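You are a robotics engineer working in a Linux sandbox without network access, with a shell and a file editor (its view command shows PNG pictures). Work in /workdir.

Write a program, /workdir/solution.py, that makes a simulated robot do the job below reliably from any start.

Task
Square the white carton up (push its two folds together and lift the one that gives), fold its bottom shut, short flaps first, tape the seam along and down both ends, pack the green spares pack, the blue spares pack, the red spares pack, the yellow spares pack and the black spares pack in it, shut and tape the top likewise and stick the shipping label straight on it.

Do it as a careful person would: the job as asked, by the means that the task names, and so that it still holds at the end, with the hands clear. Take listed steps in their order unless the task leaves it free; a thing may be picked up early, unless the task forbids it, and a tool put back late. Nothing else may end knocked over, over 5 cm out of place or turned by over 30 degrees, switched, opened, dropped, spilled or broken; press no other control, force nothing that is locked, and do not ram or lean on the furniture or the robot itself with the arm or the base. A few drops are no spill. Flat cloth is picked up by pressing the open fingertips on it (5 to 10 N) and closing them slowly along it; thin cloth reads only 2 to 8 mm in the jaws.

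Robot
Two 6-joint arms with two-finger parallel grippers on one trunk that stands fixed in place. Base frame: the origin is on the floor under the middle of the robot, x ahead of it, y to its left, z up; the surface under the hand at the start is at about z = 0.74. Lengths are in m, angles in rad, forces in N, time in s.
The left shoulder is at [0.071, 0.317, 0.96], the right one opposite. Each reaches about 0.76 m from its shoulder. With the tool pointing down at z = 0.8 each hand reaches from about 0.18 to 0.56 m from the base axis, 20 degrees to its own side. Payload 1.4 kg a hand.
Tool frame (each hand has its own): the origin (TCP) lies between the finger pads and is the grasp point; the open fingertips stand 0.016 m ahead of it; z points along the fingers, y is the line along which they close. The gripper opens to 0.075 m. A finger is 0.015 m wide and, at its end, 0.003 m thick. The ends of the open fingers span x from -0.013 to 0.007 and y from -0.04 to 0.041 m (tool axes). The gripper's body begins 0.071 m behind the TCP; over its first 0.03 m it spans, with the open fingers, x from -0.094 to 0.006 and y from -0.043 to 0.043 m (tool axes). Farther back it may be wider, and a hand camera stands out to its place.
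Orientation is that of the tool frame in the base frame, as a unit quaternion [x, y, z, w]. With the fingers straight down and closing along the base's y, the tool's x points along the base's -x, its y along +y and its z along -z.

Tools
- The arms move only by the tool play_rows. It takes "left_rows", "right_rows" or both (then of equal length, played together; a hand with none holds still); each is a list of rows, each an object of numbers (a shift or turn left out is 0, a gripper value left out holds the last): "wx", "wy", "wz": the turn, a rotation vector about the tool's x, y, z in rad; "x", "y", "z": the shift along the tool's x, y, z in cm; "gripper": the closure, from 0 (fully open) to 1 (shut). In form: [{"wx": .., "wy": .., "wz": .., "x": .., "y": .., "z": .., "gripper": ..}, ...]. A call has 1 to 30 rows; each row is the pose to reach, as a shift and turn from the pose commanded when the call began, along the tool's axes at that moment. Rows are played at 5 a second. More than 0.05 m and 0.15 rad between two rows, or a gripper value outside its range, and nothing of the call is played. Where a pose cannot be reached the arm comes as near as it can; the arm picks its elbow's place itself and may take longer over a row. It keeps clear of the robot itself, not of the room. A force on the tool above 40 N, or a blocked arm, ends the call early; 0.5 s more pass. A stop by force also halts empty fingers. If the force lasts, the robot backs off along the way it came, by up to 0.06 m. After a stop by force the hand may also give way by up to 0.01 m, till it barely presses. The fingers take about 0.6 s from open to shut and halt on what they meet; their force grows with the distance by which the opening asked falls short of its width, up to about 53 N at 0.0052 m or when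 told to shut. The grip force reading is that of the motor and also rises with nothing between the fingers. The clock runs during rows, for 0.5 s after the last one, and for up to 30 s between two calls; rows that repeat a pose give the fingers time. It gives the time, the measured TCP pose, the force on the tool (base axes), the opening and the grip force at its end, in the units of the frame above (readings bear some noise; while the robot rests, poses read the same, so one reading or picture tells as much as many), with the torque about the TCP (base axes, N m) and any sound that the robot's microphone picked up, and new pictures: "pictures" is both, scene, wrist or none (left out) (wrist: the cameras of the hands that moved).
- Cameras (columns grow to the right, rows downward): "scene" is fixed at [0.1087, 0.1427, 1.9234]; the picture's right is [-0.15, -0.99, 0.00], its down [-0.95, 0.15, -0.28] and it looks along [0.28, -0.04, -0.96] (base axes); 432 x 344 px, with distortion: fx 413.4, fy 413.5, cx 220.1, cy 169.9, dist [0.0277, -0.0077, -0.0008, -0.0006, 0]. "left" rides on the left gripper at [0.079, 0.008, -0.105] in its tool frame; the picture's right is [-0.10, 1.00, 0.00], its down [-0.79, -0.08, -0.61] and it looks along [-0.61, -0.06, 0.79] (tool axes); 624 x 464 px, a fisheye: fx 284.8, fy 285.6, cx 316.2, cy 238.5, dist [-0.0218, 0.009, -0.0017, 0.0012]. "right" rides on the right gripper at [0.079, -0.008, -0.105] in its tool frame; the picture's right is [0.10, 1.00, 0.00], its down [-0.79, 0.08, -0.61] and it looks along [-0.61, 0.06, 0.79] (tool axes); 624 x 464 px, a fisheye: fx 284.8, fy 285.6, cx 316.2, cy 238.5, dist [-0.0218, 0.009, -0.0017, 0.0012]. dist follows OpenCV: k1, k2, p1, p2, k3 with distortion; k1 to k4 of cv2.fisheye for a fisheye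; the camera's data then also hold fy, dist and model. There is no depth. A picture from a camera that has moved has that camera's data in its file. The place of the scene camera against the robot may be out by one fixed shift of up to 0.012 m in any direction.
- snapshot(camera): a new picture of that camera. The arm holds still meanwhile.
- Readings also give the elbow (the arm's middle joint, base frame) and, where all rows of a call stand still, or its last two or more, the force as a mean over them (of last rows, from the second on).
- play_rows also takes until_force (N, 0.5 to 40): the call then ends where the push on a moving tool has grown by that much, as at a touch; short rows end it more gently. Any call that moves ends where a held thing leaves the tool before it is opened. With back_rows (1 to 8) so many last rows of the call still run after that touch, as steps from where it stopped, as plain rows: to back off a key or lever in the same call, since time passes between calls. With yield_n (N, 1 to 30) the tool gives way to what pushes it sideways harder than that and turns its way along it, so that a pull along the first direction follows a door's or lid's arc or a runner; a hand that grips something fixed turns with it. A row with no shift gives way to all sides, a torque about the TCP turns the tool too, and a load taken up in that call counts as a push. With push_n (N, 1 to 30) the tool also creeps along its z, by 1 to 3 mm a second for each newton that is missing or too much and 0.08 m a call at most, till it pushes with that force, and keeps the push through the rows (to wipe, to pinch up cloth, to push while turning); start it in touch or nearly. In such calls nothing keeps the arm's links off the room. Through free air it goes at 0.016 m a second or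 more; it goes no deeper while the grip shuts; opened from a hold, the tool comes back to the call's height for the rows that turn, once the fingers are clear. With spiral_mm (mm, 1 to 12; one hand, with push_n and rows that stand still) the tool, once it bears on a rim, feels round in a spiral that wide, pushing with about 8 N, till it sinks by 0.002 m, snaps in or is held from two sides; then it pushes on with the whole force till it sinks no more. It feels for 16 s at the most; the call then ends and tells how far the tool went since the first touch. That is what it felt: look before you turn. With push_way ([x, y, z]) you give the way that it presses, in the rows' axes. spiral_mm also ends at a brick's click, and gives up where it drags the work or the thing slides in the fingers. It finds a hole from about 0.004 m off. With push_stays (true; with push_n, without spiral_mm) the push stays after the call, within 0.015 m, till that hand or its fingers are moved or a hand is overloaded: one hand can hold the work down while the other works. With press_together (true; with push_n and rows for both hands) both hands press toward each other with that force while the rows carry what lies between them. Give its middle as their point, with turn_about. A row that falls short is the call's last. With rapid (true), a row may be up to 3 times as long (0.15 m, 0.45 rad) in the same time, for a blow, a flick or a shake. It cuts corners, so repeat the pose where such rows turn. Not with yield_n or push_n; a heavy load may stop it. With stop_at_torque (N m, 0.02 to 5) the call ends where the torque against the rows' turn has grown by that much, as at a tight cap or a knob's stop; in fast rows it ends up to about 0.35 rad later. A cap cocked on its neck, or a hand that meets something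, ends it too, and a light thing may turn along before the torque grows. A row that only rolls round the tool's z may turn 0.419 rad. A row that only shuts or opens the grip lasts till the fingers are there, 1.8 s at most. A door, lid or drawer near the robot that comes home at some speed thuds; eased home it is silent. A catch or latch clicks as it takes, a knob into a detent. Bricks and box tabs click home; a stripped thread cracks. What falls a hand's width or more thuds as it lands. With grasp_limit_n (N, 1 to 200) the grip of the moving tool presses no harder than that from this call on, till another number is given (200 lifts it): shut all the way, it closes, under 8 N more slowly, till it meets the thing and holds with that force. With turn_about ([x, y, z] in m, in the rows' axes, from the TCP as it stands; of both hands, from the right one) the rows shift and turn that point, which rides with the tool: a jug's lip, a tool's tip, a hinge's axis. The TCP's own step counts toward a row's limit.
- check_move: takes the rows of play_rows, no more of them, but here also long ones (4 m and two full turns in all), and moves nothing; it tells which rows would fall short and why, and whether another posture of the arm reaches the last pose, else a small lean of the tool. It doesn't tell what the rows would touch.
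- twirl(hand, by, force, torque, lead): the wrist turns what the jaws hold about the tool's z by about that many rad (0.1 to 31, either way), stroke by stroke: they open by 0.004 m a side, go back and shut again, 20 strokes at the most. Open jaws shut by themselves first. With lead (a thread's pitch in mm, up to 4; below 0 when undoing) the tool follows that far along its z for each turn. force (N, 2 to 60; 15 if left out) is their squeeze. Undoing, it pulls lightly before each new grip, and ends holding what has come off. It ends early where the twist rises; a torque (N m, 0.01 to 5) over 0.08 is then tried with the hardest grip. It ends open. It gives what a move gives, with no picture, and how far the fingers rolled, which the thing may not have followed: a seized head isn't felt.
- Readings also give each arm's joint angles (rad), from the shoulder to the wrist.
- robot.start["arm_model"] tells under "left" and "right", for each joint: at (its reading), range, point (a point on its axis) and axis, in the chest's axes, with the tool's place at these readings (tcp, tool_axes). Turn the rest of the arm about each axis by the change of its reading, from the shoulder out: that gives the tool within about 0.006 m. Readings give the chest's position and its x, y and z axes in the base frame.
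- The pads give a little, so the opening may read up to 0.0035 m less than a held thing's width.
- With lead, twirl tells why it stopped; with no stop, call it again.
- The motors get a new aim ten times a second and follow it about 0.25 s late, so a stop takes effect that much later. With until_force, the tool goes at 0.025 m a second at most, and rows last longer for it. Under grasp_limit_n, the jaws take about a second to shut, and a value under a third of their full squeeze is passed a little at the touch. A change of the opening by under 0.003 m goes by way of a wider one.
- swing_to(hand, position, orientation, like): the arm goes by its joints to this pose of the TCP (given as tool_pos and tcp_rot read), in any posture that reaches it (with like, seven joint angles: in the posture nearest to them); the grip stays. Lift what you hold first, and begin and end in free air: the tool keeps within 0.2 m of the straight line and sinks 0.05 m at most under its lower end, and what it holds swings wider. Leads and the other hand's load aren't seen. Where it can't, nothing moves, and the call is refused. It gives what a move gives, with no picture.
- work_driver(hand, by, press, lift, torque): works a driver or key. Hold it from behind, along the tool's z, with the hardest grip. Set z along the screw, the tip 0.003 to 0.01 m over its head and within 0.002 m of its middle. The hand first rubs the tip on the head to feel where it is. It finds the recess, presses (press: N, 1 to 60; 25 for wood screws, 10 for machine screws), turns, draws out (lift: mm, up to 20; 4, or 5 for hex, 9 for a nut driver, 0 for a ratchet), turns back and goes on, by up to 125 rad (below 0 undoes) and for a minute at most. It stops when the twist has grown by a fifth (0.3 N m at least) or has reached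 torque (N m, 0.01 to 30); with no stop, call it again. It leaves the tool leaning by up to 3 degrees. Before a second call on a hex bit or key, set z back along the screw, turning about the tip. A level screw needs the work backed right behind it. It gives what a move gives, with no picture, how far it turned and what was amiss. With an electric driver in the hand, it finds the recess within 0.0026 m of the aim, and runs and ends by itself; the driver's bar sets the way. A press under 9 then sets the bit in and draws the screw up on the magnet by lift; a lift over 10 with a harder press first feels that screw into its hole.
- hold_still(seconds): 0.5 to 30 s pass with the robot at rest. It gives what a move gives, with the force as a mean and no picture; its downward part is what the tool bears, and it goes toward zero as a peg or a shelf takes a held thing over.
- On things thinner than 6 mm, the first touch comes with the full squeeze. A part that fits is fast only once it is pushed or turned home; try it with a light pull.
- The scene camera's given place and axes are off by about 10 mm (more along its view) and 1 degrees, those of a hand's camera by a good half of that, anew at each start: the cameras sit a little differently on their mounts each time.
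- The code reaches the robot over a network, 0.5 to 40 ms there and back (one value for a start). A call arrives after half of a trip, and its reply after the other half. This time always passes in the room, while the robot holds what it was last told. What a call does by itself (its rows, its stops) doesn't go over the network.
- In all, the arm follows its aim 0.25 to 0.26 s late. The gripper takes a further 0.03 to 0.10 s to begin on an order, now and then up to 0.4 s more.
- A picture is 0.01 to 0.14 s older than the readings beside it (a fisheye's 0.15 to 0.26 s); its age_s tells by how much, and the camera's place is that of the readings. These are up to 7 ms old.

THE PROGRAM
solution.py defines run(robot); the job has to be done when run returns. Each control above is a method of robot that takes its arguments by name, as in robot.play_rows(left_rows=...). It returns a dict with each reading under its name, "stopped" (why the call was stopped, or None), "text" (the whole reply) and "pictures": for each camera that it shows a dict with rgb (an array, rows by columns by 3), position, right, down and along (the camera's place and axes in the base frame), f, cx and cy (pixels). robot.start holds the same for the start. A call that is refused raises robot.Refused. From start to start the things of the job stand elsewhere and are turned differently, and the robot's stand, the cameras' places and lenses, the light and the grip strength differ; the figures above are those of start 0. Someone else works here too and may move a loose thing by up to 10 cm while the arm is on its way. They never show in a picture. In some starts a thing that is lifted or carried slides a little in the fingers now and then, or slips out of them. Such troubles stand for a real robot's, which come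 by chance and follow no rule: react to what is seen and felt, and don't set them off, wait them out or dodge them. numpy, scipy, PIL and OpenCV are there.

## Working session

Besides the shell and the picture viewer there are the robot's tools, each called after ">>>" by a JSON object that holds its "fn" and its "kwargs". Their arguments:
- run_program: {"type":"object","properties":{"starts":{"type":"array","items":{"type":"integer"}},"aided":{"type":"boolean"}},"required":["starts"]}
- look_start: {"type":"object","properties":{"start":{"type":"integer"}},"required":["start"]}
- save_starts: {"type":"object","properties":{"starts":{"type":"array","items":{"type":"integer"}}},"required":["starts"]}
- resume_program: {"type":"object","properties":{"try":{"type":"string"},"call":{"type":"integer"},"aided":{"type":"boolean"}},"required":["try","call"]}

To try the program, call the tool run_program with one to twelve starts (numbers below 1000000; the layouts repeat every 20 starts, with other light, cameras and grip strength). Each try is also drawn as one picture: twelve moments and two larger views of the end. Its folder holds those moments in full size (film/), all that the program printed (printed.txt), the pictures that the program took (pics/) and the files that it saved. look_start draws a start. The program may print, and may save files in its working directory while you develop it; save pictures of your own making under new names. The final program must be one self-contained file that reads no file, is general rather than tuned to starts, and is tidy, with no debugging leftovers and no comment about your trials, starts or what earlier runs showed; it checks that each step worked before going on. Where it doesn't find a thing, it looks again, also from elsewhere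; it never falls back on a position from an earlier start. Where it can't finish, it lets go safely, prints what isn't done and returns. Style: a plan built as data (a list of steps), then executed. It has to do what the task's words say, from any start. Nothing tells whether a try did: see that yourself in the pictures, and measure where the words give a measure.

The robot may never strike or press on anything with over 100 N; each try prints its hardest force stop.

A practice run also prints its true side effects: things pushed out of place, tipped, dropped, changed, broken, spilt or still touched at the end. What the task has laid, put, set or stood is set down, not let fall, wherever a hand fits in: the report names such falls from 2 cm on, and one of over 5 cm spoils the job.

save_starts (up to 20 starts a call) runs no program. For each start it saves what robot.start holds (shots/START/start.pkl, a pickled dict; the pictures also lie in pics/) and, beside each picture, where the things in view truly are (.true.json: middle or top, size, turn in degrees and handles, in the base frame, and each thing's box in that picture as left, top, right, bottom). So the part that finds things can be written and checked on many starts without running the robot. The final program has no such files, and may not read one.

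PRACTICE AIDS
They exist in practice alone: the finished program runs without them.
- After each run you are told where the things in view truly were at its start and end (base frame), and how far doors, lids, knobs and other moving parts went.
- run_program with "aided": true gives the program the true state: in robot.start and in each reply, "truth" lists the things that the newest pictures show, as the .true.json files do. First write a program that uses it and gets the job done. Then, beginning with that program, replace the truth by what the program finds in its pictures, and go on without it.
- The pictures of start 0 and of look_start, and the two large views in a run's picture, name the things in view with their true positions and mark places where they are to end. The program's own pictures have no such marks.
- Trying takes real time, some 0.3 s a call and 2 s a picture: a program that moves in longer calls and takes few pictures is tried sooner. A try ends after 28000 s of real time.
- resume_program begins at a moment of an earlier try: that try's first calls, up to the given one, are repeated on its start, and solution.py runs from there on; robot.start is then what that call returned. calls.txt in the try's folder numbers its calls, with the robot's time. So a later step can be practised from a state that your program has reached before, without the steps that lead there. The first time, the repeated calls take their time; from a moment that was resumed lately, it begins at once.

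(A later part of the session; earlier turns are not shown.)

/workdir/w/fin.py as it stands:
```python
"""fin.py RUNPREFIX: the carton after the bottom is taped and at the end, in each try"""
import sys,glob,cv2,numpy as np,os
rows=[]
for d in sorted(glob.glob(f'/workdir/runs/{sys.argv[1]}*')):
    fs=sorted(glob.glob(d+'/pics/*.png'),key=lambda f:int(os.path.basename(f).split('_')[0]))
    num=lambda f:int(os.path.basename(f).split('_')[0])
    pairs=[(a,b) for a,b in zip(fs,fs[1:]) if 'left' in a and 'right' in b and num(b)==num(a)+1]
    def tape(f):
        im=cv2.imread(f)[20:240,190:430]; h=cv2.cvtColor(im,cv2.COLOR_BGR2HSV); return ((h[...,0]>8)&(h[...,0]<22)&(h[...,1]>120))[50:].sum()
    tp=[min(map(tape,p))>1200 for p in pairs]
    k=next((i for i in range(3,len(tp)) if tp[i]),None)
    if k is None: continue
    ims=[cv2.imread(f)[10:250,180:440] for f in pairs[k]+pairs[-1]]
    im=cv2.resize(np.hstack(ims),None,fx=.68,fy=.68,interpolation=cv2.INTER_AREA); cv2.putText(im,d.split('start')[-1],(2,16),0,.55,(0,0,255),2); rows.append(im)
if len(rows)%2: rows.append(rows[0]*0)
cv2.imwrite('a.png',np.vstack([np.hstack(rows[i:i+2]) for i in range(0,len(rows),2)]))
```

View /workdir/w/a.png

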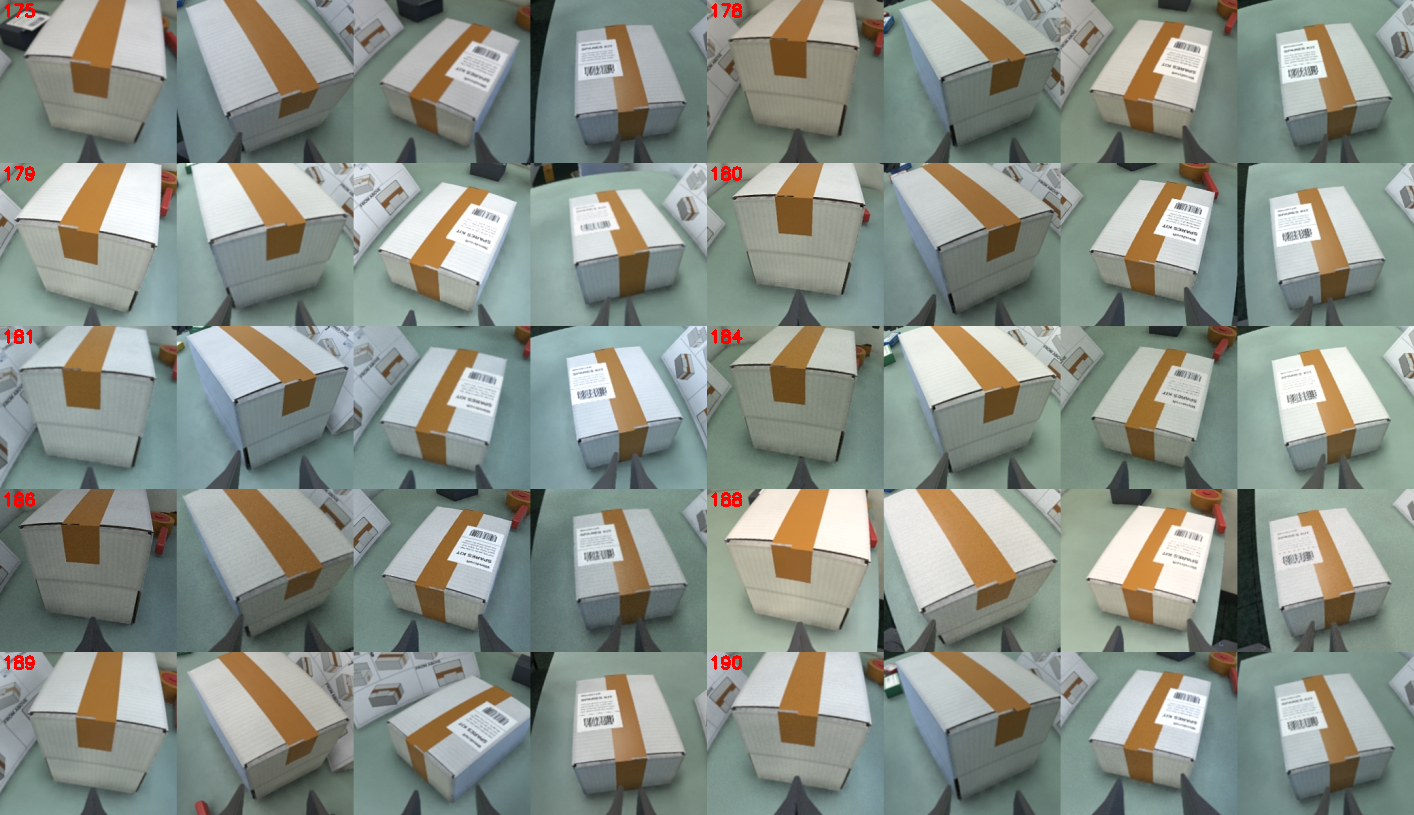

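View /workdir/w/b.png

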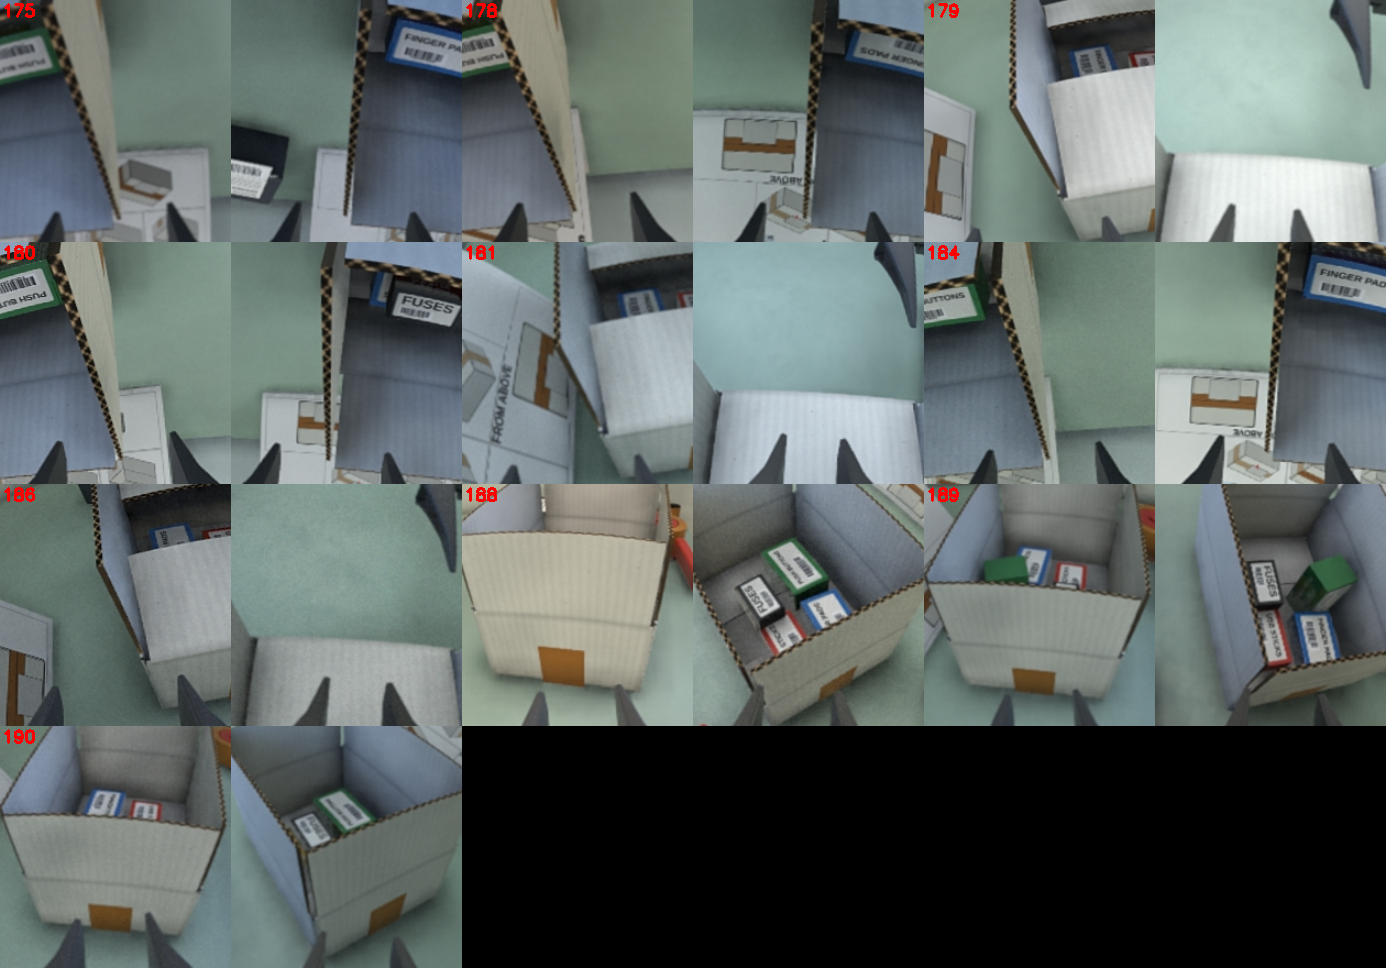

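>>> {"fn": "run_program", "kwargs": {"starts": [202,203,185,187,191,192,193,194,196,197]}}

```text
start 202: the program ran to its end; ended at 1961 s after 1067 calls; force stops 14, the hardest at 46 N; side effects: none; picture: runs/132_start202/film.png
truly, at the start (base frame, m): white carton middle [0.315, 0.277, 0.742], turned -70.0 degrees; spares pack middle [0.421, 0.562, 0.76], turned -155.0 degrees; white carton inside top [0.274, 0.261, 0.828], turned -70.0 degrees; spares pack middle [0.294, 0.673, 0.756], turned 10.0 degrees; spares pack middle [0.522, 0.347, 0.753], turned 129.0 degrees; spares pack middle [0.214, 0.456, 0.755], turned 88.0 degrees; spares pack middle [0.564, 0.203, 0.752], turned -30.0 degrees; shipping label middle [0.352, -0.317, 0.815], turned -89.0 degrees; white carton back bottom flap middle [0.287, 0.085, 0.752], turned to 0.0 degrees (shut 90.0, open 0.0); white carton back wall middle [0.375, 0.118, 0.752], turned to 178.0 degrees (shut 90.0, open 0.0); white carton left top flap middle [0.387, 0.341, 0.749], turned to 0.0 degrees (shut 90.0, open 0.0); white carton left wall middle [0.303, 0.31, 0.749], turned to 2.0 degrees (shut 90.0, open 0.0); red tape gun middle [0.363, -0.156, 0.769], turned 2.0 degrees; white carton front top flap middle [0.403, 0.31, 0.742], turned to 0.0 degrees (shut 90.0, open 0.0); white carton left bottom flap middle [0.219, 0.278, 0.749], turned to 0.0 degrees (shut 90.0, open 0.0); white carton back top flap middle [0.463, 0.15, 0.752], turned to 0.0 degrees (shut 90.0, open 0.0)
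truly, at the end (base frame, m): white carton middle [0.58, -0.088, 0.792], turned -83.0 degrees; shipping label middle [0.353, -0.317, 0.815], turned -89.0 degrees; label feeder middle [0.379, -0.316, 0.777], turned -89.0 degrees; red tape gun middle [0.259, -0.219, 0.769], turned 69.0 degrees; white carton right top flap middle [0.504, -0.178, 0.839], turned to 90.0 degrees (shut 90.0, open 0.0); white carton back top flap middle [0.45, -0.105, 0.843], turned to 90.3 degrees (shut 90.0, open 0.0); white carton back wall middle [0.408, -0.111, 0.792], turned to 90.1 degrees (shut 90.0, open 0.0); white carton right wall middle [0.509, -0.22, 0.792], turned to 89.9 degrees (shut 90.0, open 0.0); white carton front top flap middle [0.537, -0.094, 0.843], turned to 90.2 degrees (shut 90.0, open 0.0); white carton left top flap middle [0.483, -0.022, 0.839], turned to 90.0 degrees (shut 90.0, open 0.0); white carton left wall middle [0.478, 0.021, 0.792], turned to 89.9 degrees (shut 90.0, open 0.0)
truly, parts that move: white carton back bottom flap turns from 90 (shut) to 0 (open) degrees: 0 at the start, 0 to 90.3 on the way, 90 at the end; white carton back wall turns from 90 (shut) to 0 (open) degrees: 178 at the start, 46.4 to 178 on the way, 90.1 at the end; white carton left top flap turns from 90 (shut) to 0 (open) degrees: 0 at the start, -0.3 to 126.1 on the way, 90 at the end; white carton left wall turns from 90 (shut) to 0 (open) degrees: 2 at the start, 2 to 108 on the way, 89.9 at the end; white carton front top flap turns from 90 (shut) to 0 (open) degrees: 0 at the start, -5.5 to 90.3 on the way, 90.2 at the end; white carton left bottom flap turns from 90 (shut) to 0 (open) degrees: 0 at the start, -0.2 to 133 on the way, 89.7 at the end; white carton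 back top flap turns from 90 (shut) to 0 (open) degrees: 0 at the start, 0 to 90.3 on the way, 90.3 at the end; white carton front bottom flap turns from 90 (shut) to 0 (open) degrees: 0 at the start, 0 to 90.3 on the way, 90 at the end
ts limit at 41 N (the readings are from after the stop); the commanded pose is now the measured one.
Trouble: the move was stopped: stopped in row 4 (right hand): the force on the tool passed its limit at 41 N (the readings are from after the stop); the commanded pose is now the measured one.
Trouble: the move was stopped: stopped in row 4 (right hand): the force on the tool passed its limit at 41 N (the readings are from after the stop); the commanded pose is now the measured one.
Trouble: the move was stopped: stopped in row 3 (right hand): the force on the tool passed its limit at 40 N (the readings are from after the stop); the commanded pose is now the measured one.
Trouble: the move was stopped: stopped in row 3 (right hand): the force on the tool passed its limit at 46 N (the readings are from after the stop); the commanded pose is now the measured one.
Trouble: the move was stopped: stopped in row 4 (right hand): the force on the tool passed its limit at 40 N (the readings are from after the stop); the commanded pose is now the measured one.
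Trouble: the move was stopped: stopped in row 4 (right hand): the force on the tool passed its limit at 40 N (the readings are from after the stop); the commanded pose is now the measured one.
Trouble: the move was stopped: stopped in row 3 (right hand): the force on the tool passed its limit at 43 N (the readings are from after the stop); the commanded pose is now the measured one.
Trouble: the move was stopped: stopped in row 3 (right hand): the force on the tool passed its limit at 42 N (the readings are from after the stop); the commanded pose is now the measured one.
Trouble: the move was stopped: stopped in row 3 (right hand): the force on the tool passed its limit at 44 N (the readings are from after the stop); the commanded pose is now the measured one.
Trouble: the move was stopped: stopped in row 3 (right hand): the force on the tool passed its limit at 42 N (the readings are from after the stop); the commanded pose is now the measured one.
Trouble: the move was stopped: stopped in row 6 (right hand): the force on the tool passed its limit at 46 N (the readings are from after the stop); the commanded pose is now the measured one.
Trouble: the tape does not cover the seam and both ends.
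Not done: tape the top; move the carton to where it is labelled; peel the shipping label off its feeder; lay the shipping label on the carton; press the shipping label down; put the tape gun back; take the hands clear.

start 203: the program ran to its end; ended at 1214 s after 622 calls; force stops 0; side effects: none; picture: runs/132_start203/film.png
truly, at the start (base frame, m): spares pack middle [0.381, 0.397, 0.76], turned -114.0 degrees; white carton inside top [0.307, 0.188, 0.828], turned -90.0 degrees; spares pack middle [0.284, 0.377, 0.756], turned 81.0 degrees; spares pack middle [0.508, 0.479, 0.753], turned 25.0 degrees; spares pack middle [0.318, 0.532, 0.755], turned 76.0 degrees; spares pack middle [0.526, 0.184, 0.752], turned -98.0 degrees; shipping label middle [0.406, -0.4, 0.815], turned -109.0 degrees; white carton back bottom flap middle [0.259, 0.018, 0.752], turned to 0.0 degrees (shut 90.0, open 0.0); white carton back wall middle [0.353, 0.019, 0.752], turned to 178.0 degrees (shut 90.0, open 0.0); white carton front bottom flap middle [0.258, 0.188, 0.742], turned to 0.0 degrees (shut 90.0, open 0.0); white carton left bottom flap middle [0.262, 0.223, 0.749], turned to 0.0 degrees (shut 90.0, open 0.0); white carton back top flap middle [0.447, 0.02, 0.752], turned to 0.0 degrees (shut 90.0, open 0.0); white carton left wall middle [0.352, 0.224, 0.749], turned to 2.0 degrees (shut 90.0, open 0.0); white carton front top flap middle [0.446, 0.19, 0.742], turned to 0.0 degrees (shut 90.0, open 0.0); white carton left top flap middle [0.441, 0.225, 0.749], turned to 0.0 degrees (shut 90.0, open 0.0); red tape gun middle [0.363, -0.206, 0.769], turned 2.0 degrees
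truly, at the end (base frame, m): white carton middle [0.567, 0.044, 0.792], turned -89.0 degrees; shipping label middle [0.436, 0.045, 0.845], turned 1.0 degrees; label feeder middle [0.431, -0.408, 0.777], turned -109.0 degrees; red tape gun middle [0.362, -0.207, 0.769], turned 4.0 degrees; white carton left top flap middle [0.479, 0.122, 0.839], turned to 89.9 degrees (shut 90.0, open 0.0); white carton left wall middle [0.479, 0.165, 0.792], turned to 89.9 degrees (shut 90.0, open 0.0); white carton back top flap middle [0.437, 0.042, 0.843], turned to 90.2 degrees (shut 90.0, open 0.0); white carton back wall middle [0.393, 0.042, 0.792], turned to 90.1 degrees (shut 90.0, open 0.0); white carton right wall middle [0.482, -0.079, 0.792], turned to 89.9 degrees (shut 90.0, open 0.0); white carton right top flap middle [0.481, -0.036, 0.839], turned to 89.9 degrees (shut 90.0, open 0.0); white carton front top flap middle [0.524, 0.044, 0.843], turned to 90.1 degrees (shut 90.0, open 0.0)
truly, parts that move: white carton back bottom flap turns from 90 (shut) to 0 (open) degrees: 0 at the start, 0 to 90.3 on the way, 90 at the end; white carton back wall turns from 90 (shut) to 0 (open) degrees: 178 at the start, 45.2 to 178 on the way, 90.1 at the end; white carton front bottom flap turns from 90 (shut) to 0 (open) degrees: 0 at the start, 0 to 90.3 on the way, 90 at the end; white carton left bottom flap turns from 90 (shut) to 0 (open) degrees: 0 at the start, -0.4 to 135 on the way, 89.7 at the end; white carton back top flap turns from 90 (shut) to 0 (open) degrees: 0 at the start, 0 to 90.3 on the way, 90.2 at the end; white carton left wall turns from 90 (shut) to 0 (open) degrees: 2 at the start, 2 to 134.8 on the way, 89.9 at the end; white carton front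 top flap turns from 90 (shut) to 0 (open) degrees: 0 at the start, -3 to 90.3 on the way, 90.1 at the end; white carton left top flap turns from 90 (shut) to 0 (open) degrees: 0 at the start, -0.4 to 126.2 on the way, 89.9 at the end
Trouble: the gun is not in the right hand.
Trouble: the move was stopped: stopped in row 4 (right hand): the held thing left the tool; the commanded pose is now the measured one.
Trouble: the move was stopped: stopped in row 9 (left hand): the held thing left the tool; the commanded pose is now the measured one.
The carton is packed, taped and labelled.

start 185: the program ran to its end; ended at 1109 s after 547 calls; force stops 0; side effects: none; picture: runs/132_start185/film.png
truly, at the start (base frame, m): white carton middle [0.36, 0.13, 0.742], turned -102.0 degrees; spares pack middle [0.611, 0.331, 0.76], turned 113.0 degrees; white carton inside top [0.317, 0.139, 0.828], turned -102.0 degrees; spares pack middle [0.429, 0.353, 0.756], turned 57.0 degrees; spares pack middle [0.487, 0.529, 0.753], turned 34.0 degrees; spares pack middle [0.517, 0.347, 0.755], turned 99.0 degrees; spares pack middle [0.298, 0.328, 0.752], turned 51.0 degrees; shipping label middle [0.392, -0.433, 0.815], turned -80.0 degrees; white carton back bottom flap middle [0.234, -0.017, 0.752], turned to 0.0 degrees (shut 90.0, open 0.0); white carton back wall middle [0.326, -0.036, 0.752], turned to 178.0 degrees (shut 90.0, open 0.0); white carton front bottom flap middle [0.268, 0.149, 0.742], turned to 0.0 degrees (shut 90.0, open 0.0); white carton left bottom flap middle [0.279, 0.183, 0.749], turned to 0.0 degrees (shut 90.0, open 0.0); white carton left wall middle [0.367, 0.165, 0.749], turned to 2.0 degrees (shut 90.0, open 0.0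); white carton back top flap middle [0.418, -0.055, 0.752], turned to 0.0 degrees (shut 90.0, open 0.0); white carton front top flap middle [0.452, 0.111, 0.742], turned to 0.0 degrees (shut 90.0, open 0.0); white carton left top flap middle [0.456, 0.146, 0.749], turned to 0.0 degrees (shut 90.0, open 0.0)
truly, at the end (base frame, m): white carton middle [0.492, 0.005, 0.792], turned -91.0 degrees; shipping label middle [0.362, 0.007, 0.845], turned -3.0 degrees; label feeder middle [0.417, -0.429, 0.777], turned -80.0 degrees; red tape gun middle [0.413, -0.258, 0.769], turned 3.0 degrees; white carton left wall middle [0.406, 0.126, 0.792], turned to 88.6 degrees (shut 90.0, open 0.0); white carton left top flap middle [0.407, 0.083, 0.839], turned to 89.9 degrees (shut 90.0, open 0.0); white carton right wall middle [0.404, -0.118, 0.792], turned to 88.6 degrees (shut 90.0, open 0.0); white carton right top flap middle [0.403, -0.075, 0.839], turned to 89.9 degrees (shut 90.0, open 0.0); white carton back top flap middle [0.361, 0.002, 0.843], turned to 90.2 degrees (shut 90.0, open 0.0); white carton back wall middle [0.318, 0.003, 0.792], turned to 91.4 degrees (shut 90.0, open 0.0); white carton front top flap middle [0.449, 0.006, 0.843], turned to 90.1 degrees (shut 90.0, open 0.0)
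truly, parts that move: white carton back bottom flap turns from 90 (shut) to 0 (open) degrees: 0 at the start, 0 to 90.3 on the way, 90 at the end; white carton back wall turns from 90 (shut) to 0 (open) degrees: 178 at the start, 46.5 to 178 on the way, 91.4 at the end; white carton front bottom flap turns from 90 (shut) to 0 (open) degrees: 0 at the start, 0 to 90.3 on the way, 90 at the end; white carton left bottom flap turns from 90 (shut) to 0 (open) degrees: 0 at the start, 0 to 134.8 on the way, 89.7 at the end; white carton left wall turns from 90 (shut) to 0 (open) degrees: 2 at the start, 2 to 133.5 on the way, 88.6 at the end; white carton back top flap turns from 90 (shut) to 0 (open) degrees: 0 at the start, 0 to 90.3 on the way, 90.2 at the end; white carton front top flap turns from 90 (shut) to 0 (open) degrees: 0 at the start, -6.8 to 90.3 on the way, 90.1 at the end; white carton left top flap turns from 90 (shut) to 0 (open) degrees: 0 at the start, -0.5 to 115 on the way, 89.9 at the end
The carton is packed, taped and labelled.

start 187: the program ran to its end; ended at 1139 s after 567 calls; force stops 0; side effects: none; picture: runs/132_start187/film.png
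truly, at the start (base frame, m): spares pack middle [0.524, 0.335, 0.76], turned -82.0 degrees; white carton inside top [0.404, 0.14, 0.828], turned -88.0 degrees; spares pack middle [0.687, 0.169, 0.756], turned -109.0 degrees; spares pack middle [0.721, 0.377, 0.753], turned -85.0 degrees; spares pack middle [0.418, 0.417, 0.755], turned 96.0 degrees; spares pack middle [0.531, 0.447, 0.752], turned -174.0 degrees; shipping label middle [0.538, -0.437, 0.815], turned -89.0 degrees; white carton back bottom flap middle [0.36, -0.031, 0.752], turned to 0.0 degrees (shut 90.0, open 0.0); white carton back wall middle [0.454, -0.028, 0.752], turned to 178.0 degrees (shut 90.0, open 0.0); white carton front bottom flap middle [0.355, 0.139, 0.742], turned to 0.0 degrees (shut 90.0, open 0.0); white carton left bottom flap middle [0.358, 0.174, 0.749], turned to 0.0 degrees (shut 90.0, open 0.0); white carton left wall middle [0.448, 0.177, 0.749], turned to 2.0 degrees (shut 90.0, open 0.0); white carton back top flap middle [0.548, -0.025, 0.752], turned to 0.0 degrees (shut 90.0, open 0.0); white carton front top flap middle [0.543, 0.145, 0.742], turned to 0.0 degrees (shut 90.0, open 0.0); white carton left top flap middle [0.538, 0.18, 0.749], turned to 0.0 degrees (shut 90.0, open 0.0); red tape gun middle [0.513, -0.256, 0.769], turned 2.0 degrees
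truly, at the end (base frame, m): white carton middle [0.519, 0.045, 0.792], turned -91.0 degrees; shipping label middle [0.391, 0.048, 0.845], turned -2.0 degrees; white carton left top flap middle [0.435, 0.123, 0.839], turned to 89.9 degrees (shut 90.0, open 0.0); white carton left wall middle [0.435, 0.166, 0.792], turned to 87.8 degrees (shut 90.0, open 0.0); white carton back top flap middle [0.389, 0.042, 0.843], turned to 90.2 degrees (shut 90.0, open 0.0); white carton right wall middle [0.43, -0.078, 0.792], turned to 87.8 degrees (shut 90.0, open 0.0); white carton back wall middle [0.345, 0.043, 0.792], turned to 92.2 degrees (shut 90.0, open 0.0); white carton right top flap middle [0.429, -0.034, 0.839], turned to 89.9 degrees (shut 90.0, open 0.0); red tape gun middle [0.524, -0.258, 0.769], turned 1.0 degrees; white carton front top flap middle [0.476, 0.046, 0.843], turned to 90.1 degrees (shut 90.0, open 0.0); label feeder middle [0.564, -0.437, 0.777], turned -89.0 degrees
truly, parts that move: white carton back bottom flap turns from 90 (shut) to 0 (open) degrees: 0 at the start, 0 to 90.3 on the way, 90 at the end; white carton back wall turns from 90 (shut) to 0 (open) degrees: 178 at the start, 45 to 178 on the way, 92.2 at the end; white carton front bottom flap turns from 90 (shut) to 0 (open) degrees: 0 at the start, 0 to 90.3 on the way, 90 at the end; white carton left bottom flap turns from 90 (shut) to 0 (open) degrees: 0 at the start, 0 to 131.9 on the way, 89.7 at the end; white carton left wall turns from 90 (shut) to 0 (open) degrees: 2 at the start, 2 to 107.2 on the way, 87.8 at the end; white carton back top flap turns from 90 (shut) to 0 (open) degrees: 0 at the start, 0 to 90.3 on the way, 90.2 at the end; white carton front top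 flap turns from 90 (shut) to 0 (open) degrees: 0 at the start, 0 to 90.3 on the way, 90.1 at the end; white carton left top flap turns from 90 (shut) to 0 (open) degrees: 0 at the start, -0.1 to 124.4 on the way, 89.9 at the end
The carton is packed, taped and labelled.

start 191: the program ran to its end; ended at 1171 s after 606 calls; force stops 0; side effects: none; picture: runs/132_start191/film.png
truly, at the start (base frame, m): white carton middle [0.387, 0.027, 0.742], turned -76.0 degrees; spares pack middle [0.529, 0.239, 0.76], turned -45.0 degrees; white carton inside top [0.343, 0.016, 0.828], turned -76.0 degrees; spares pack middle [0.365, 0.226, 0.756], turned -71.0 degrees; spares pack middle [0.519, 0.378, 0.753], turned 66.0 degrees; spares pack middle [0.413, 0.315, 0.755], turned 174.0 degrees; spares pack middle [0.635, 0.281, 0.752], turned 71.0 degrees; shipping label middle [0.52, -0.524, 0.815], turned -98.0 degrees; white carton front bottom flap middle [0.296, 0.004, 0.742], turned to 0.0 degrees (shut 90.0, open 0.0); white carton left bottom flap middle [0.291, 0.039, 0.749], turned to 0.0 degrees (shut 90.0, open 0.0); white carton left wall middle [0.378, 0.061, 0.749], turned to 2.0 degrees (shut 90.0, open 0.0); white carton back bottom flap middle [0.338, -0.161, 0.752], turned to 0.0 degrees (shut 90.0, open 0.0); white carton left top flap middle [0.465, 0.083, 0.749], turned to 0.0 degrees (shut 90.0, open 0.0); white carton back wall middle [0.429, -0.138, 0.752], turned to 178.0 degrees (shut 90.0, open 0.0); white carton front top flap middle [0.478, 0.05, 0.742], turned to 0.0 degrees (shut 90.0, open 0.0); white carton back top flap middle [0.52, -0.114, 0.752], turned to 0.0 degrees (shut 90.0, open 0.0)
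truly, at the end (base frame, m): white carton middle [0.514, 0.001, 0.792], turned -92.0 degrees; shipping label middle [0.387, 0.003, 0.845], turned -3.0 degrees; red tape gun middle [0.467, -0.357, 0.769], turned 3.0 degrees; white carton right wall middle [0.423, -0.121, 0.792], turned to 87.8 degrees (shut 90.0, open 0.0); white carton right top flap middle [0.423, -0.078, 0.839], turned to 89.9 degrees (shut 90.0, open 0.0); white carton left wall middle [0.431, 0.123, 0.792], turned to 87.8 degrees (shut 90.0, open 0.0); white carton left top flap middle [0.432, 0.08, 0.839], turned to 89.9 degrees (shut 90.0, open 0.0); white carton back top flap middle [0.384, -0.001, 0.843], turned to 90.2 degrees (shut 90.0, open 0.0); white carton back wall middle [0.341, 0.001, 0.792], turned to 92.2 degrees (shut 90.0, open 0.0); label feeder middle [0.545, -0.528, 0.777], turned -98.0 degrees; white carton front top flap middle [0.471, 0.003, 0.843], turned to 90.1 degrees (shut 90.0, open 0.0); white carton back bottom flap middle [0.384, -0.001, 0.742], turned to 90.0 degrees (shut 90.0, open 0.0)
truly, parts that move: white carton front bottom flap turns from 90 (shut) to 0 (open) degrees: 0 at the start, -1.5 to 90.3 on the way, 90 at the end; white carton left bottom flap turns from 90 (shut) to 0 (open) degrees: 0 at the start, -0.3 to 132.3 on the way, 89.7 at the end; white carton left wall turns from 90 (shut) to 0 (open) degrees: 2 at the start, 2 to 103.3 on the way, 87.8 at the end; white carton back bottom flap turns from 90 (shut) to 0 (open) degrees: 0 at the start, -1.1 to 90.3 on the way, 90 at the end; white carton left top flap turns from 90 (shut) to 0 (open) degrees: 0 at the start, -0.1 to 126.2 on the way, 89.9 at the end; white carton back wall turns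 from 90 (shut) to 0 (open) degrees: 178 at the start, 45.5 to 178 on the way, 92.2 at the end; white carton front top flap turns from 90 (shut) to 0 (open) degrees: 0 at the start, -1.5 to 90.3 on the way, 90.1 at the end; white carton back top flap turns from 90 (shut) to 0 (open) degrees: 0 at the start, -0.9 to 90.3 on the way, 90.2 at the end
Trouble: the move was stopped: stopped in row 8 (left hand): the held thing left the tool; the commanded pose is now the measured one.
Trouble: the move was stopped: stopped in row 14 (left hand): the held thing left the tool; the commanded pose is now the measured one.
The carton is packed, taped and labelled.

start 192: the program ran to its end; ended at 1201 s after 616 calls; force stops 0; side effects: none; picture: runs/132_start192/film.png
truly, at the start (base frame, m): spares pack middle [0.336, 0.244, 0.76], turned -137.0 degrees; white carton inside top [0.4, 0.045, 0.828], turned -104.0 degrees; spares pack middle [0.618, 0.227, 0.756], turned -146.0 degrees; spares pack middle [0.673, 0.117, 0.753], turned -49.0 degrees; spares pack middle [0.508, 0.221, 0.755], turned -60.0 degrees; spares pack middle [0.475, 0.342, 0.752], turned -31.0 degrees; shipping label middle [0.563, -0.516, 0.815], turned -123.0 degrees; white carton back bottom flap middle [0.311, -0.108, 0.752], turned to 0.0 degrees (shut 90.0, open 0.0); white carton left bottom flap middle [0.364, 0.09, 0.749], turned to 0.0 degrees (shut 90.0, open 0.0); white carton front bottom flap middle [0.352, 0.057, 0.742], turned to 0.0 degrees (shut 90.0, open 0.0); white carton back wall middle [0.402, -0.13, 0.752], turned to 178.0 degrees (shut 90.0, open 0.0); white carton left wall middle [0.452, 0.069, 0.749], turned to 2.0 degrees (shut 90.0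, open 0.0); white carton left top flap middle [0.539, 0.047, 0.749], turned to 0.0 degrees (shut 90.0, open 0.0); white carton back top flap middle [0.493, -0.153, 0.752], turned to 0.0 degrees (shut 90.0, open 0.0); white carton front top flap middle [0.534, 0.012, 0.742], turned to 0.0 degrees (shut 90.0, open 0.0); red tape gun middle [0.463, -0.356, 0.769], turned 2.0 degrees
truly, at the end (base frame, m): white carton middle [0.513, 0.004, 0.792], turned -91.0 degrees; shipping label middle [0.385, 0.014, 0.845], turned -3.0 degrees; red tape gun middle [0.456, -0.357, 0.769], turned 1.0 degrees; white carton left wall middle [0.428, 0.125, 0.792], turned to 88.1 degrees (shut 90.0, open 0.0); white carton right wall middle [0.424, -0.119, 0.792], turned to 88.1 degrees (shut 90.0, open 0.0); white carton left top flap middle [0.428, 0.082, 0.839], turned to 89.9 degrees (shut 90.0, open 0.0); white carton right top flap middle [0.423, -0.076, 0.839], turned to 89.9 degrees (shut 90.0, open 0.0); white carton back top flap middle [0.382, 0.001, 0.843], turned to 90.1 degrees (shut 90.0, open 0.0); white carton back wall middle [0.339, 0.002, 0.792], turned to 91.9 degrees (shut 90.0, open 0.0); white carton front top flap middle [0.469, 0.005, 0.843], turned to 90.1 degrees (shut 90.0, open 0.0); label feeder middle [0.584, -0.53, 0.777], turned -123.0 degrees
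truly, parts that move: white carton back bottom flap turns from 90 (shut) to 0 (open) degrees: 0 at the start, 0 to 90.3 on the way, 90 at the end; white carton left bottom flap turns from 90 (shut) to 0 (open) degrees: 0 at the start, -0.2 to 133.8 on the way, 89.7 at the end; white carton front bottom flap turns from 90 (shut) to 0 (open) degrees: 0 at the start, 0 to 90.3 on the way, 90 at the end; white carton back wall turns from 90 (shut) to 0 (open) degrees: 178 at the start, 45 to 178 on the way, 91.9 at the end; white carton left wall turns from 90 (shut) to 0 (open) degrees: 2 at the start, 2 to 106.8 on the way, 88.1 at the end; white carton left top flap turns from 90 (shut) to 0 (open) degrees: 0 at the start, -0.8 to 126.2 on the way, 89.9 at the end; white carton back top flap turns from 90 (shut) to 0 (open) degrees: 0 at the start, 0 to 90.3 on the way, 90.1 at the end; white carton front top flap turns from 90 (shut) to 0 (open) degrees: 0 at the start, -0.9 to 90.3 on the way, 90.1 at the end
The carton is packed, taped and labelled.

start 193: the program ran to its end; ended at 1073 s after 551 calls; force stops 0; side effects: none; picture: runs/132_start193/film.png
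truly, at the start (base frame, m): white carton middle [0.348, 0.044, 0.742], turned -70.0 degrees; spares pack middle [0.398, 0.254, 0.76], turned 84.0 degrees; white carton inside top [0.306, 0.029, 0.828], turned -70.0 degrees; spares pack middle [0.274, 0.279, 0.756], turned -115.0 degrees; spares pack middle [0.511, 0.389, 0.753], turned 78.0 degrees; spares pack middle [0.374, 0.421, 0.755], turned 114.0 degrees; spares pack middle [0.534, 0.289, 0.752], turned 71.0 degrees; shipping label middle [0.424, -0.53, 0.815], turned -91.0 degrees; white carton front bottom flap middle [0.259, 0.012, 0.742], turned to 0.0 degrees (shut 90.0, open 0.0); white carton left bottom flap middle [0.251, 0.047, 0.749], turned to 0.0 degrees (shut 90.0, open 0.0); white carton left wall middle [0.336, 0.077, 0.749], turned to 2.0 degrees (shut 90.0, open 0.0); white carton back bottom flap middle [0.317, -0.148, 0.752], turned to 0.0 degrees (shut 90.0, open 0.0); white carton back wall middle [0.405, -0.116, 0.752], turned to 178.0 degrees (shut 90.0, open 0.0); white carton left top flap middle [0.42, 0.108, 0.749], turned to 0.0 degrees (shut 90.0, open 0.0); white carton front top flap middle [0.436, 0.076, 0.742], turned to 0.0 degrees (shut 90.0, open 0.0); white carton back top flap middle [0.494, -0.084, 0.752], turned to 0.0 degrees (shut 90.0, open 0.0)
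truly, at the end (base frame, m): white carton middle [0.514, 0.003, 0.792], turned -91.0 degrees; shipping label middle [0.389, -0.002, 0.845], turned 0.0 degrees; red tape gun middle [0.362, -0.355, 0.769], turned 1.0 degrees; white carton right wall middle [0.424, -0.12, 0.792], turned to 88.2 degrees (shut 90.0, open 0.0); white carton left wall middle [0.429, 0.124, 0.792], turned to 88.2 degrees (shut 90.0, open 0.0); white carton right top flap middle [0.424, -0.077, 0.839], turned to 89.9 degrees (shut 90.0, open 0.0); white carton left top flap middle [0.43, 0.08, 0.839], turned to 89.9 degrees (shut 90.0, open 0.0); label feeder middle [0.45, -0.531, 0.777], turned -91.0 degrees; white carton back top flap middle [0.383, 0.0, 0.843], turned to 90.2 degrees (shut 90.0, open 0.0); white carton back wall middle [0.34, 0.001, 0.792], turned to 91.8 degrees (shut 90.0, open 0.0); white carton front top flap middle [0.47, 0.004, 0.843], turned to 90.1 degrees (shut 90.0, open 0.0)
truly, parts that move: white carton front bottom flap turns from 90 (shut) to 0 (open) degrees: 0 at the start, 0 to 90.3 on the way, 90 at the end; white carton left bottom flap turns from 90 (shut) to 0 (open) degrees: 0 at the start, -0.2 to 131.9 on the way, 89.7 at the end; white carton left wall turns from 90 (shut) to 0 (open) degrees: 2 at the start, 2 to 134.3 on the way, 88.2 at the end; white carton back bottom flap turns from 90 (shut) to 0 (open) degrees: 0 at the start, 0 to 90.3 on the way, 90 at the end; white carton back wall turns from 90 (shut) to 0 (open) degrees: 178 at the start, 45.7 to 178 on the way, 91.8 at the end; white carton left top flap turns from 90 (shut) to 0 (open) degrees: 0 at the start, -0.1 to 123.9 on the way, 89.9 at the end; white carton front top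 flap turns from 90 (shut) to 0 (open) degrees: 0 at the start, 0 to 90.3 on the way, 90.1 at the end; white carton back top flap turns from 90 (shut) to 0 (open) degrees: 0 at the start, 0 to 90.3 on the way, 90.2 at the end
The carton is packed, taped and labelled.

start 194: the program ran to its end; ended at 1215 s after 605 calls; force stops 0; side effects: none; picture: runs/132_start194/film.png
truly, at the start (base frame, m): white carton middle [0.401, 0.047, 0.742], turned -83.0 degrees; spares pack middle [0.748, 0.166, 0.76], turned 138.0 degrees; white carton inside top [0.357, 0.042, 0.828], turned -83.0 degrees; spares pack middle [0.435, 0.371, 0.756], turned 169.0 degrees; spares pack middle [0.497, 0.253, 0.753], turned -84.0 degrees; spares pack middle [0.663, 0.379, 0.755], turned -27.0 degrees; spares pack middle [0.674, 0.271, 0.752], turned 68.0 degrees; shipping label middle [0.682, -0.541, 0.815], turned -65.0 degrees; white carton back bottom flap middle [0.327, -0.132, 0.752], turned to 0.0 degrees (shut 90.0, open 0.0); white carton front bottom flap middle [0.308, 0.037, 0.742], turned to 0.0 degrees (shut 90.0, open 0.0); white carton left bottom flap middle [0.308, 0.072, 0.749], turned to 0.0 degrees (shut 90.0, open 0.0); white carton back wall middle [0.42, -0.121, 0.752], turned to 178.0 degrees (shut 90.0, open 0.0); white carton left wall middle [0.397, 0.082, 0.749], turned to 2.0 degrees (shut 90.0, open 0.0); white carton back top flap middle [0.514, -0.111, 0.752], turned to 0.0 degrees (shut 90.0, open 0.0); white carton front top flap middle [0.494, 0.058, 0.742], turned to 0.0 degrees (shut 90.0, open 0.0); white carton left top flap middle [0.486, 0.093, 0.749], turned to 0.0 degrees (shut 90.0, open 0.0)
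truly, at the end (base frame, m): white carton middle [0.514, 0.004, 0.792], turned -91.0 degrees; shipping label middle [0.384, 0.002, 0.845], turned -2.0 degrees; white carton left wall middle [0.429, 0.125, 0.792], turned to 88.4 degrees (shut 90.0, open 0.0); white carton right wall middle [0.425, -0.119, 0.792], turned to 88.4 degrees (shut 90.0, open 0.0); white carton left top flap middle [0.429, 0.081, 0.839], turned to 89.9 degrees (shut 90.0, open 0.0); white carton right top flap middle [0.425, -0.076, 0.839], turned to 89.9 degrees (shut 90.0, open 0.0); red tape gun middle [0.512, -0.359, 0.769], turned 3.0 degrees; white carton back top flap middle [0.383, 0.001, 0.843], turned to 90.1 degrees (shut 90.0, open 0.0); white carton back wall middle [0.34, 0.002, 0.792], turned to 91.6 degrees (shut 90.0, open 0.0); white carton front top flap middle [0.471, 0.004, 0.843], turned to 90.1 degrees (shut 90.0, open 0.0)
truly, parts that move: white carton back bottom flap turns from 90 (shut) to 0 (open) degrees: 0 at the start, 0 to 90.3 on the way, 90 at the end; white carton front bottom flap turns from 90 (shut) to 0 (open) degrees: 0 at the start, 0 to 90.3 on the way, 90 at the end; white carton left bottom flap turns from 90 (shut) to 0 (open) degrees: 0 at the start, -0.9 to 132.2 on the way, 89.7 at the end; white carton back wall turns from 90 (shut) to 0 (open) degrees: 178 at the start, 45.5 to 178 on the way, 91.6 at the end; white carton left wall turns from 90 (shut) to 0 (open) degrees: 2 at the start, 2 to 102.1 on the way, 88.4 at the end; white carton back top flap turns from 90 (shut) to 0 (open) degrees: 0 at the start, -0.9 to 90.3 on the way, 90.1 at the end; white carton front top flap turns from 90 (shut) to 0 (open) degrees: 0 at the start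, -4.1 to 90.3 on the way, 90.1 at the end; white carton left top flap turns from 90 (shut) to 0 (open) degrees: 0 at the start, -0.8 to 126.2 on the way, 89.9 at the end
The carton is packed, taped and labelled.

start 196: the program ran to its end; ended at 1246 s after 607 calls; force stops 0; side effects: none; picture: runs/132_start196/film.png
truly, at the start (base frame, m): white carton middle [0.476, 0.16, 0.742], turned -70.0 degrees; spares pack middle [0.686, 0.369, 0.76], turned 11.0 degrees; white carton inside top [0.434, 0.145, 0.828], turned -70.0 degrees; spares pack middle [0.485, 0.375, 0.756], turned -86.0 degrees; spares pack middle [0.682, 0.24, 0.753], turned -3.0 degrees; spares pack middle [0.391, 0.522, 0.755], turned -72.0 degrees; spares pack middle [0.704, 0.141, 0.752], turned 159.0 degrees; shipping label middle [0.635, -0.356, 0.815], turned -96.0 degrees; white carton left bottom flap middle [0.38, 0.163, 0.749], turned to 0.0 degrees (shut 90.0, open 0.0); white carton left wall middle [0.464, 0.193, 0.749], turned to 2.0 degrees (shut 90.0, open 0.0); white carton front bottom flap middle [0.388, 0.128, 0.742], turned to 0.0 degrees (shut 90.0, open 0.0); white carton back bottom flap middle [0.445, -0.031, 0.752], turned to 0.0 degrees (shut 90.0, open 0.0); white carton left top flap middle [0.549, 0.224, 0.749], turned to 0.0 degrees (shut 90.0, open 0.0); white carton front top flap middle [0.564, 0.192, 0.742], turned to 0.0 degrees (shut 90.0, open 0.0); white carton back wall middle [0.534, 0.0, 0.752], turned to 178.0 degrees (shut 90.0, open 0.0); red tape gun middle [0.513, -0.206, 0.769], turned 2.0 degrees
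truly, at the end (base frame, m): white carton middle [0.509, 0.002, 0.792], turned -92.0 degrees; shipping label middle [0.381, 0.009, 0.845], turned -2.0 degrees; white carton right wall middle [0.418, -0.12, 0.792], turned to 87.8 degrees (shut 90.0, open 0.0); white carton left wall middle [0.425, 0.124, 0.792], turned to 87.8 degrees (shut 90.0, open 0.0); white carton right top flap middle [0.418, -0.077, 0.839], turned to 89.9 degrees (shut 90.0, open 0.0); white carton left top flap middle [0.426, 0.08, 0.839], turned to 89.9 degrees (shut 90.0, open 0.0); white carton back top flap middle [0.378, 0.0, 0.843], turned to 90.2 degrees (shut 90.0, open 0.0); red tape gun middle [0.522, -0.204, 0.769], turned 3.0 degrees; white carton back wall middle [0.335, 0.001, 0.792], turned to 92.2 degrees (shut 90.0, open 0.0); white carton front top flap middle [0.466, 0.004, 0.843], turned to 90.1 degrees (shut 90.0, open 0.0)
truly, parts that move: white carton left bottom flap turns from 90 (shut) to 0 (open) degrees: 0 at the start, 0 to 133.7 on the way, 89.7 at the end; white carton left wall turns from 90 (shut) to 0 (open) degrees: 2 at the start, 2 to 106.4 on the way, 87.8 at the end; white carton front bottom flap turns from 90 (shut) to 0 (open) degrees: 0 at the start, 0 to 90.3 on the way, 90 at the end; white carton back bottom flap turns from 90 (shut) to 0 (open) degrees: 0 at the start, 0 to 90.3 on the way, 90 at the end; white carton left top flap turns from 90 (shut) to 0 (open) degrees: 0 at the start, -0.2 to 125.7 on the way, 89.9 at the end; white carton front top flap turns from 90 (shut) to 0 (open) degrees: 0 at the start, -6.3 to 90.3 on the way, 90.1 at the end; white carton back wall turns from 90 (shut) to 0 (open) degrees: 178 at the start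, 45.1 to 178 on the way, 92.2 at the end; white carton back top flap turns from 90 (shut) to 0 (open) degrees: 0 at the start, 0 to 90.3 on the way, 90.2 at the end
Trouble: the blue was not where it had been.
The carton is packed, taped and labelled.

start 197: the program ran to its end; ended at 1098 s after 555 calls; force stops 0; side effects: none; picture: runs/132_start197/film.png
truly, at the start (base frame, m): white carton middle [0.391, 0.057, 0.742], turned -82.0 degrees; spares pack middle [0.561, 0.27, 0.76], turned 7.0 degrees; white carton inside top [0.347, 0.05, 0.828], turned -82.0 degrees; spares pack middle [0.33, 0.349, 0.756], turned 180.0 degrees; spares pack middle [0.537, 0.373, 0.753], turned 146.0 degrees; spares pack middle [0.471, 0.262, 0.755], turned 79.0 degrees; spares pack middle [0.353, 0.268, 0.752], turned 124.0 degrees; shipping label middle [0.667, -0.457, 0.815], turned -125.0 degrees; white carton back bottom flap middle [0.323, -0.125, 0.752], turned to 0.0 degrees (shut 90.0, open 0.0); white carton front bottom flap middle [0.298, 0.043, 0.742], turned to 0.0 degrees (shut 90.0, open 0.0); white carton left bottom flap middle [0.297, 0.078, 0.749], turned to 0.0 degrees (shut 90.0, open 0.0); white carton back wall middle [0.416, -0.111, 0.752], turned to 178.0 degrees (shut 90.0, open 0.0); white carton left wall middle [0.386, 0.092, 0.749], turned to 2.0 degrees (shut 90.0, open 0.0); white carton left top flap middle [0.475, 0.105, 0.749], turned to 0.0 degrees (shut 90.0, open 0.0); white carton back top flap middle [0.509, -0.097, 0.752], turned to 0.0 degrees (shut 90.0, open 0.0); white carton front top flap middle [0.484, 0.071, 0.742], turned to 0.0 degrees (shut 90.0, open 0.0)
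truly, at the end (base frame, m): white carton middle [0.511, 0.003, 0.792], turned -92.0 degrees; shipping label middle [0.384, 0.005, 0.845], turned -3.0 degrees; red tape gun middle [0.466, -0.309, 0.769], turned 3.0 degrees; white carton right wall middle [0.421, -0.12, 0.792], turned to 87.8 degrees (shut 90.0, open 0.0); white carton left wall middle [0.428, 0.124, 0.792], turned to 87.8 degrees (shut 90.0, open 0.0); white carton right top flap middle [0.421, -0.076, 0.839], turned to 89.9 degrees (shut 90.0, open 0.0); white carton left top flap middle [0.428, 0.081, 0.839], turned to 89.9 degrees (shut 90.0, open 0.0); white carton back top flap middle [0.381, 0.0, 0.843], turned to 90.1 degrees (shut 90.0, open 0.0); white carton back wall middle [0.338, 0.002, 0.792], turned to 92.2 degrees (shut 90.0, open 0.0); white carton front top flap middle [0.468, 0.004, 0.843], turned to 90.1 degrees (shut 90.0, open 0.0)
truly, parts that move: white carton back bottom flap turns from 90 (shut) to 0 (open) degrees: 0 at the start, -0.9 to 90.3 on the way, 90 at the end; white carton front bottom flap turns from 90 (shut) to 0 (open) degrees: 0 at the start, -1.5 to 90.3 on the way, 90 at the end; white carton left bottom flap turns from 90 (shut) to 0 (open) degrees: 0 at the start, -1.1 to 130.4 on the way, 89.7 at the end; white carton back wall turns from 90 (shut) to 0 (open) degrees: 178 at the start, 45.5 to 178 on the way, 92.2 at the end; white carton left wall turns from 90 (shut) to 0 (open) degrees: 2 at the start, 2 to 106.2 on the way, 87.8 at the end; white carton left top flap turns from 90 (shut) to 0 (open) degrees: 0 at the start, -0.6 to 115.1 on the way, 89.9 at the end; white carton back top flap turns from 90 (shut) to 0 (open) degrees: 0 at the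 start, 0 to 90.3 on the way, 90.1 at the end; white carton front top flap turns from 90 (shut) to 0 (open) degrees: 0 at the start, -3.2 to 90.3 on the way, 90.1 at the end
The carton is packed, taped and labelled.
```

```bash
cd /workdir/w; timeout 40 python fin.py 132_; cmp /workdir/solution.py sol_b5.py && echo same; tail -n 25 /workdir/runs/132_start202/printed.txt
```

```text
same
Trouble: the carton has crept out of the tape gun's reach.
Trouble: the right hand does not reach [ 0.247 -0.293  0.817].
Trouble: the move was stopped: stopped in row 3 (right hand): the held thing left the tool; the commanded pose is now the measured one.
Trouble: the move was stopped: the arm would meet the robot's body.
Trouble: the tape does not cover the seam and both ends.
Trouble: the move was stopped: stopped in row 8 (left hand): the held thing left the tool; the commanded pose is now the measured one.
Trouble: the gun was not where it had been.
Trouble: the gun was not where it had been.
Trouble: the move was stopped: stopped in row 3 (right hand): the force on the tool passed its limit at 46 N (the readings are from after the stop); the commanded pose is now the measured one.
Trouble: the gun was not where it had been.
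Trouble: the move was stopped: stopped in row 3 (right hand): the force on the tool passed its limit at 44 N (the readings are from after the stop); the commanded pose is now the measured one.
Trouble: the move was stopped: stopped in row 4 (right hand): the force on the tool passed its limit at 41 N (the readings are from after the stop); the commanded pose is now the measured one.
Trouble: the move was stopped: stopped in row 4 (right hand): the force on the tool passed its limit at 41 N (the readings are from after the stop); the commanded pose is now the measured one.
Trouble: the move was stopped: stopped in row 4 (right hand): the force on the tool passed its limit at 41 N (the readings are from after the stop); the commanded pose is now the measured one.
Trouble: the move was stopped: stopped in row 3 (right hand): the force on the tool passed its limit at 40 N (the readings are from after the stop); the commanded pose is now the measured one.
Trouble: the move was stopped: stopped in row 3 (right hand): the force on the tool passed its limit at 46 N (the readings are from after the stop); the commanded pose is now the measured one.
Trouble: the move was stopped: stopped in row 4 (right hand): the force on the tool passed its limit at 40 N (the readings are from after the stop); the commanded pose is now the measured one.
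Trouble: the move was stopped: stopped in row 4 (right hand): the force on the tool passed its limit at 40 N (the readings are from after the stop); the commanded pose is now the measured one.
Trouble: the move was stopped: stopped in row 3 (right hand): the force on the tool passed its limit at 43 N (the readings are from after the stop); the commanded pose is now the measured one.
Trouble: the move was stopped: stopped in row 3 (right hand): the force on the tool passed its limit at 42 N (the readings are from after the stop); the commanded pose is now the measured one.
Trouble: the move was stopped: stopped in row 3 (right hand): the force on the tool passed its limit at 44 N (the readings are from after the stop); the commanded pose is now the measured one.
Trouble: the move was stopped: stopped in row 3 (right hand): the force on the tool passed its limit at 42 N (the readings are from after the stop); the commanded pose is now the measured one.
Trouble: the move was stopped: stopped in row 6 (right hand): the force on the tool passed its limit at 46 N (the readings are from after the stop); the commanded pose is now the measured one.
Trouble: the tape does not cover the seam and both ends.
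Not done: tape the top; move the carton to where it is labelled; peel the shipping label off its feeder; lay the shipping label on the carton; press the shipping label down; put the tape gun back; take the hands clear.
```

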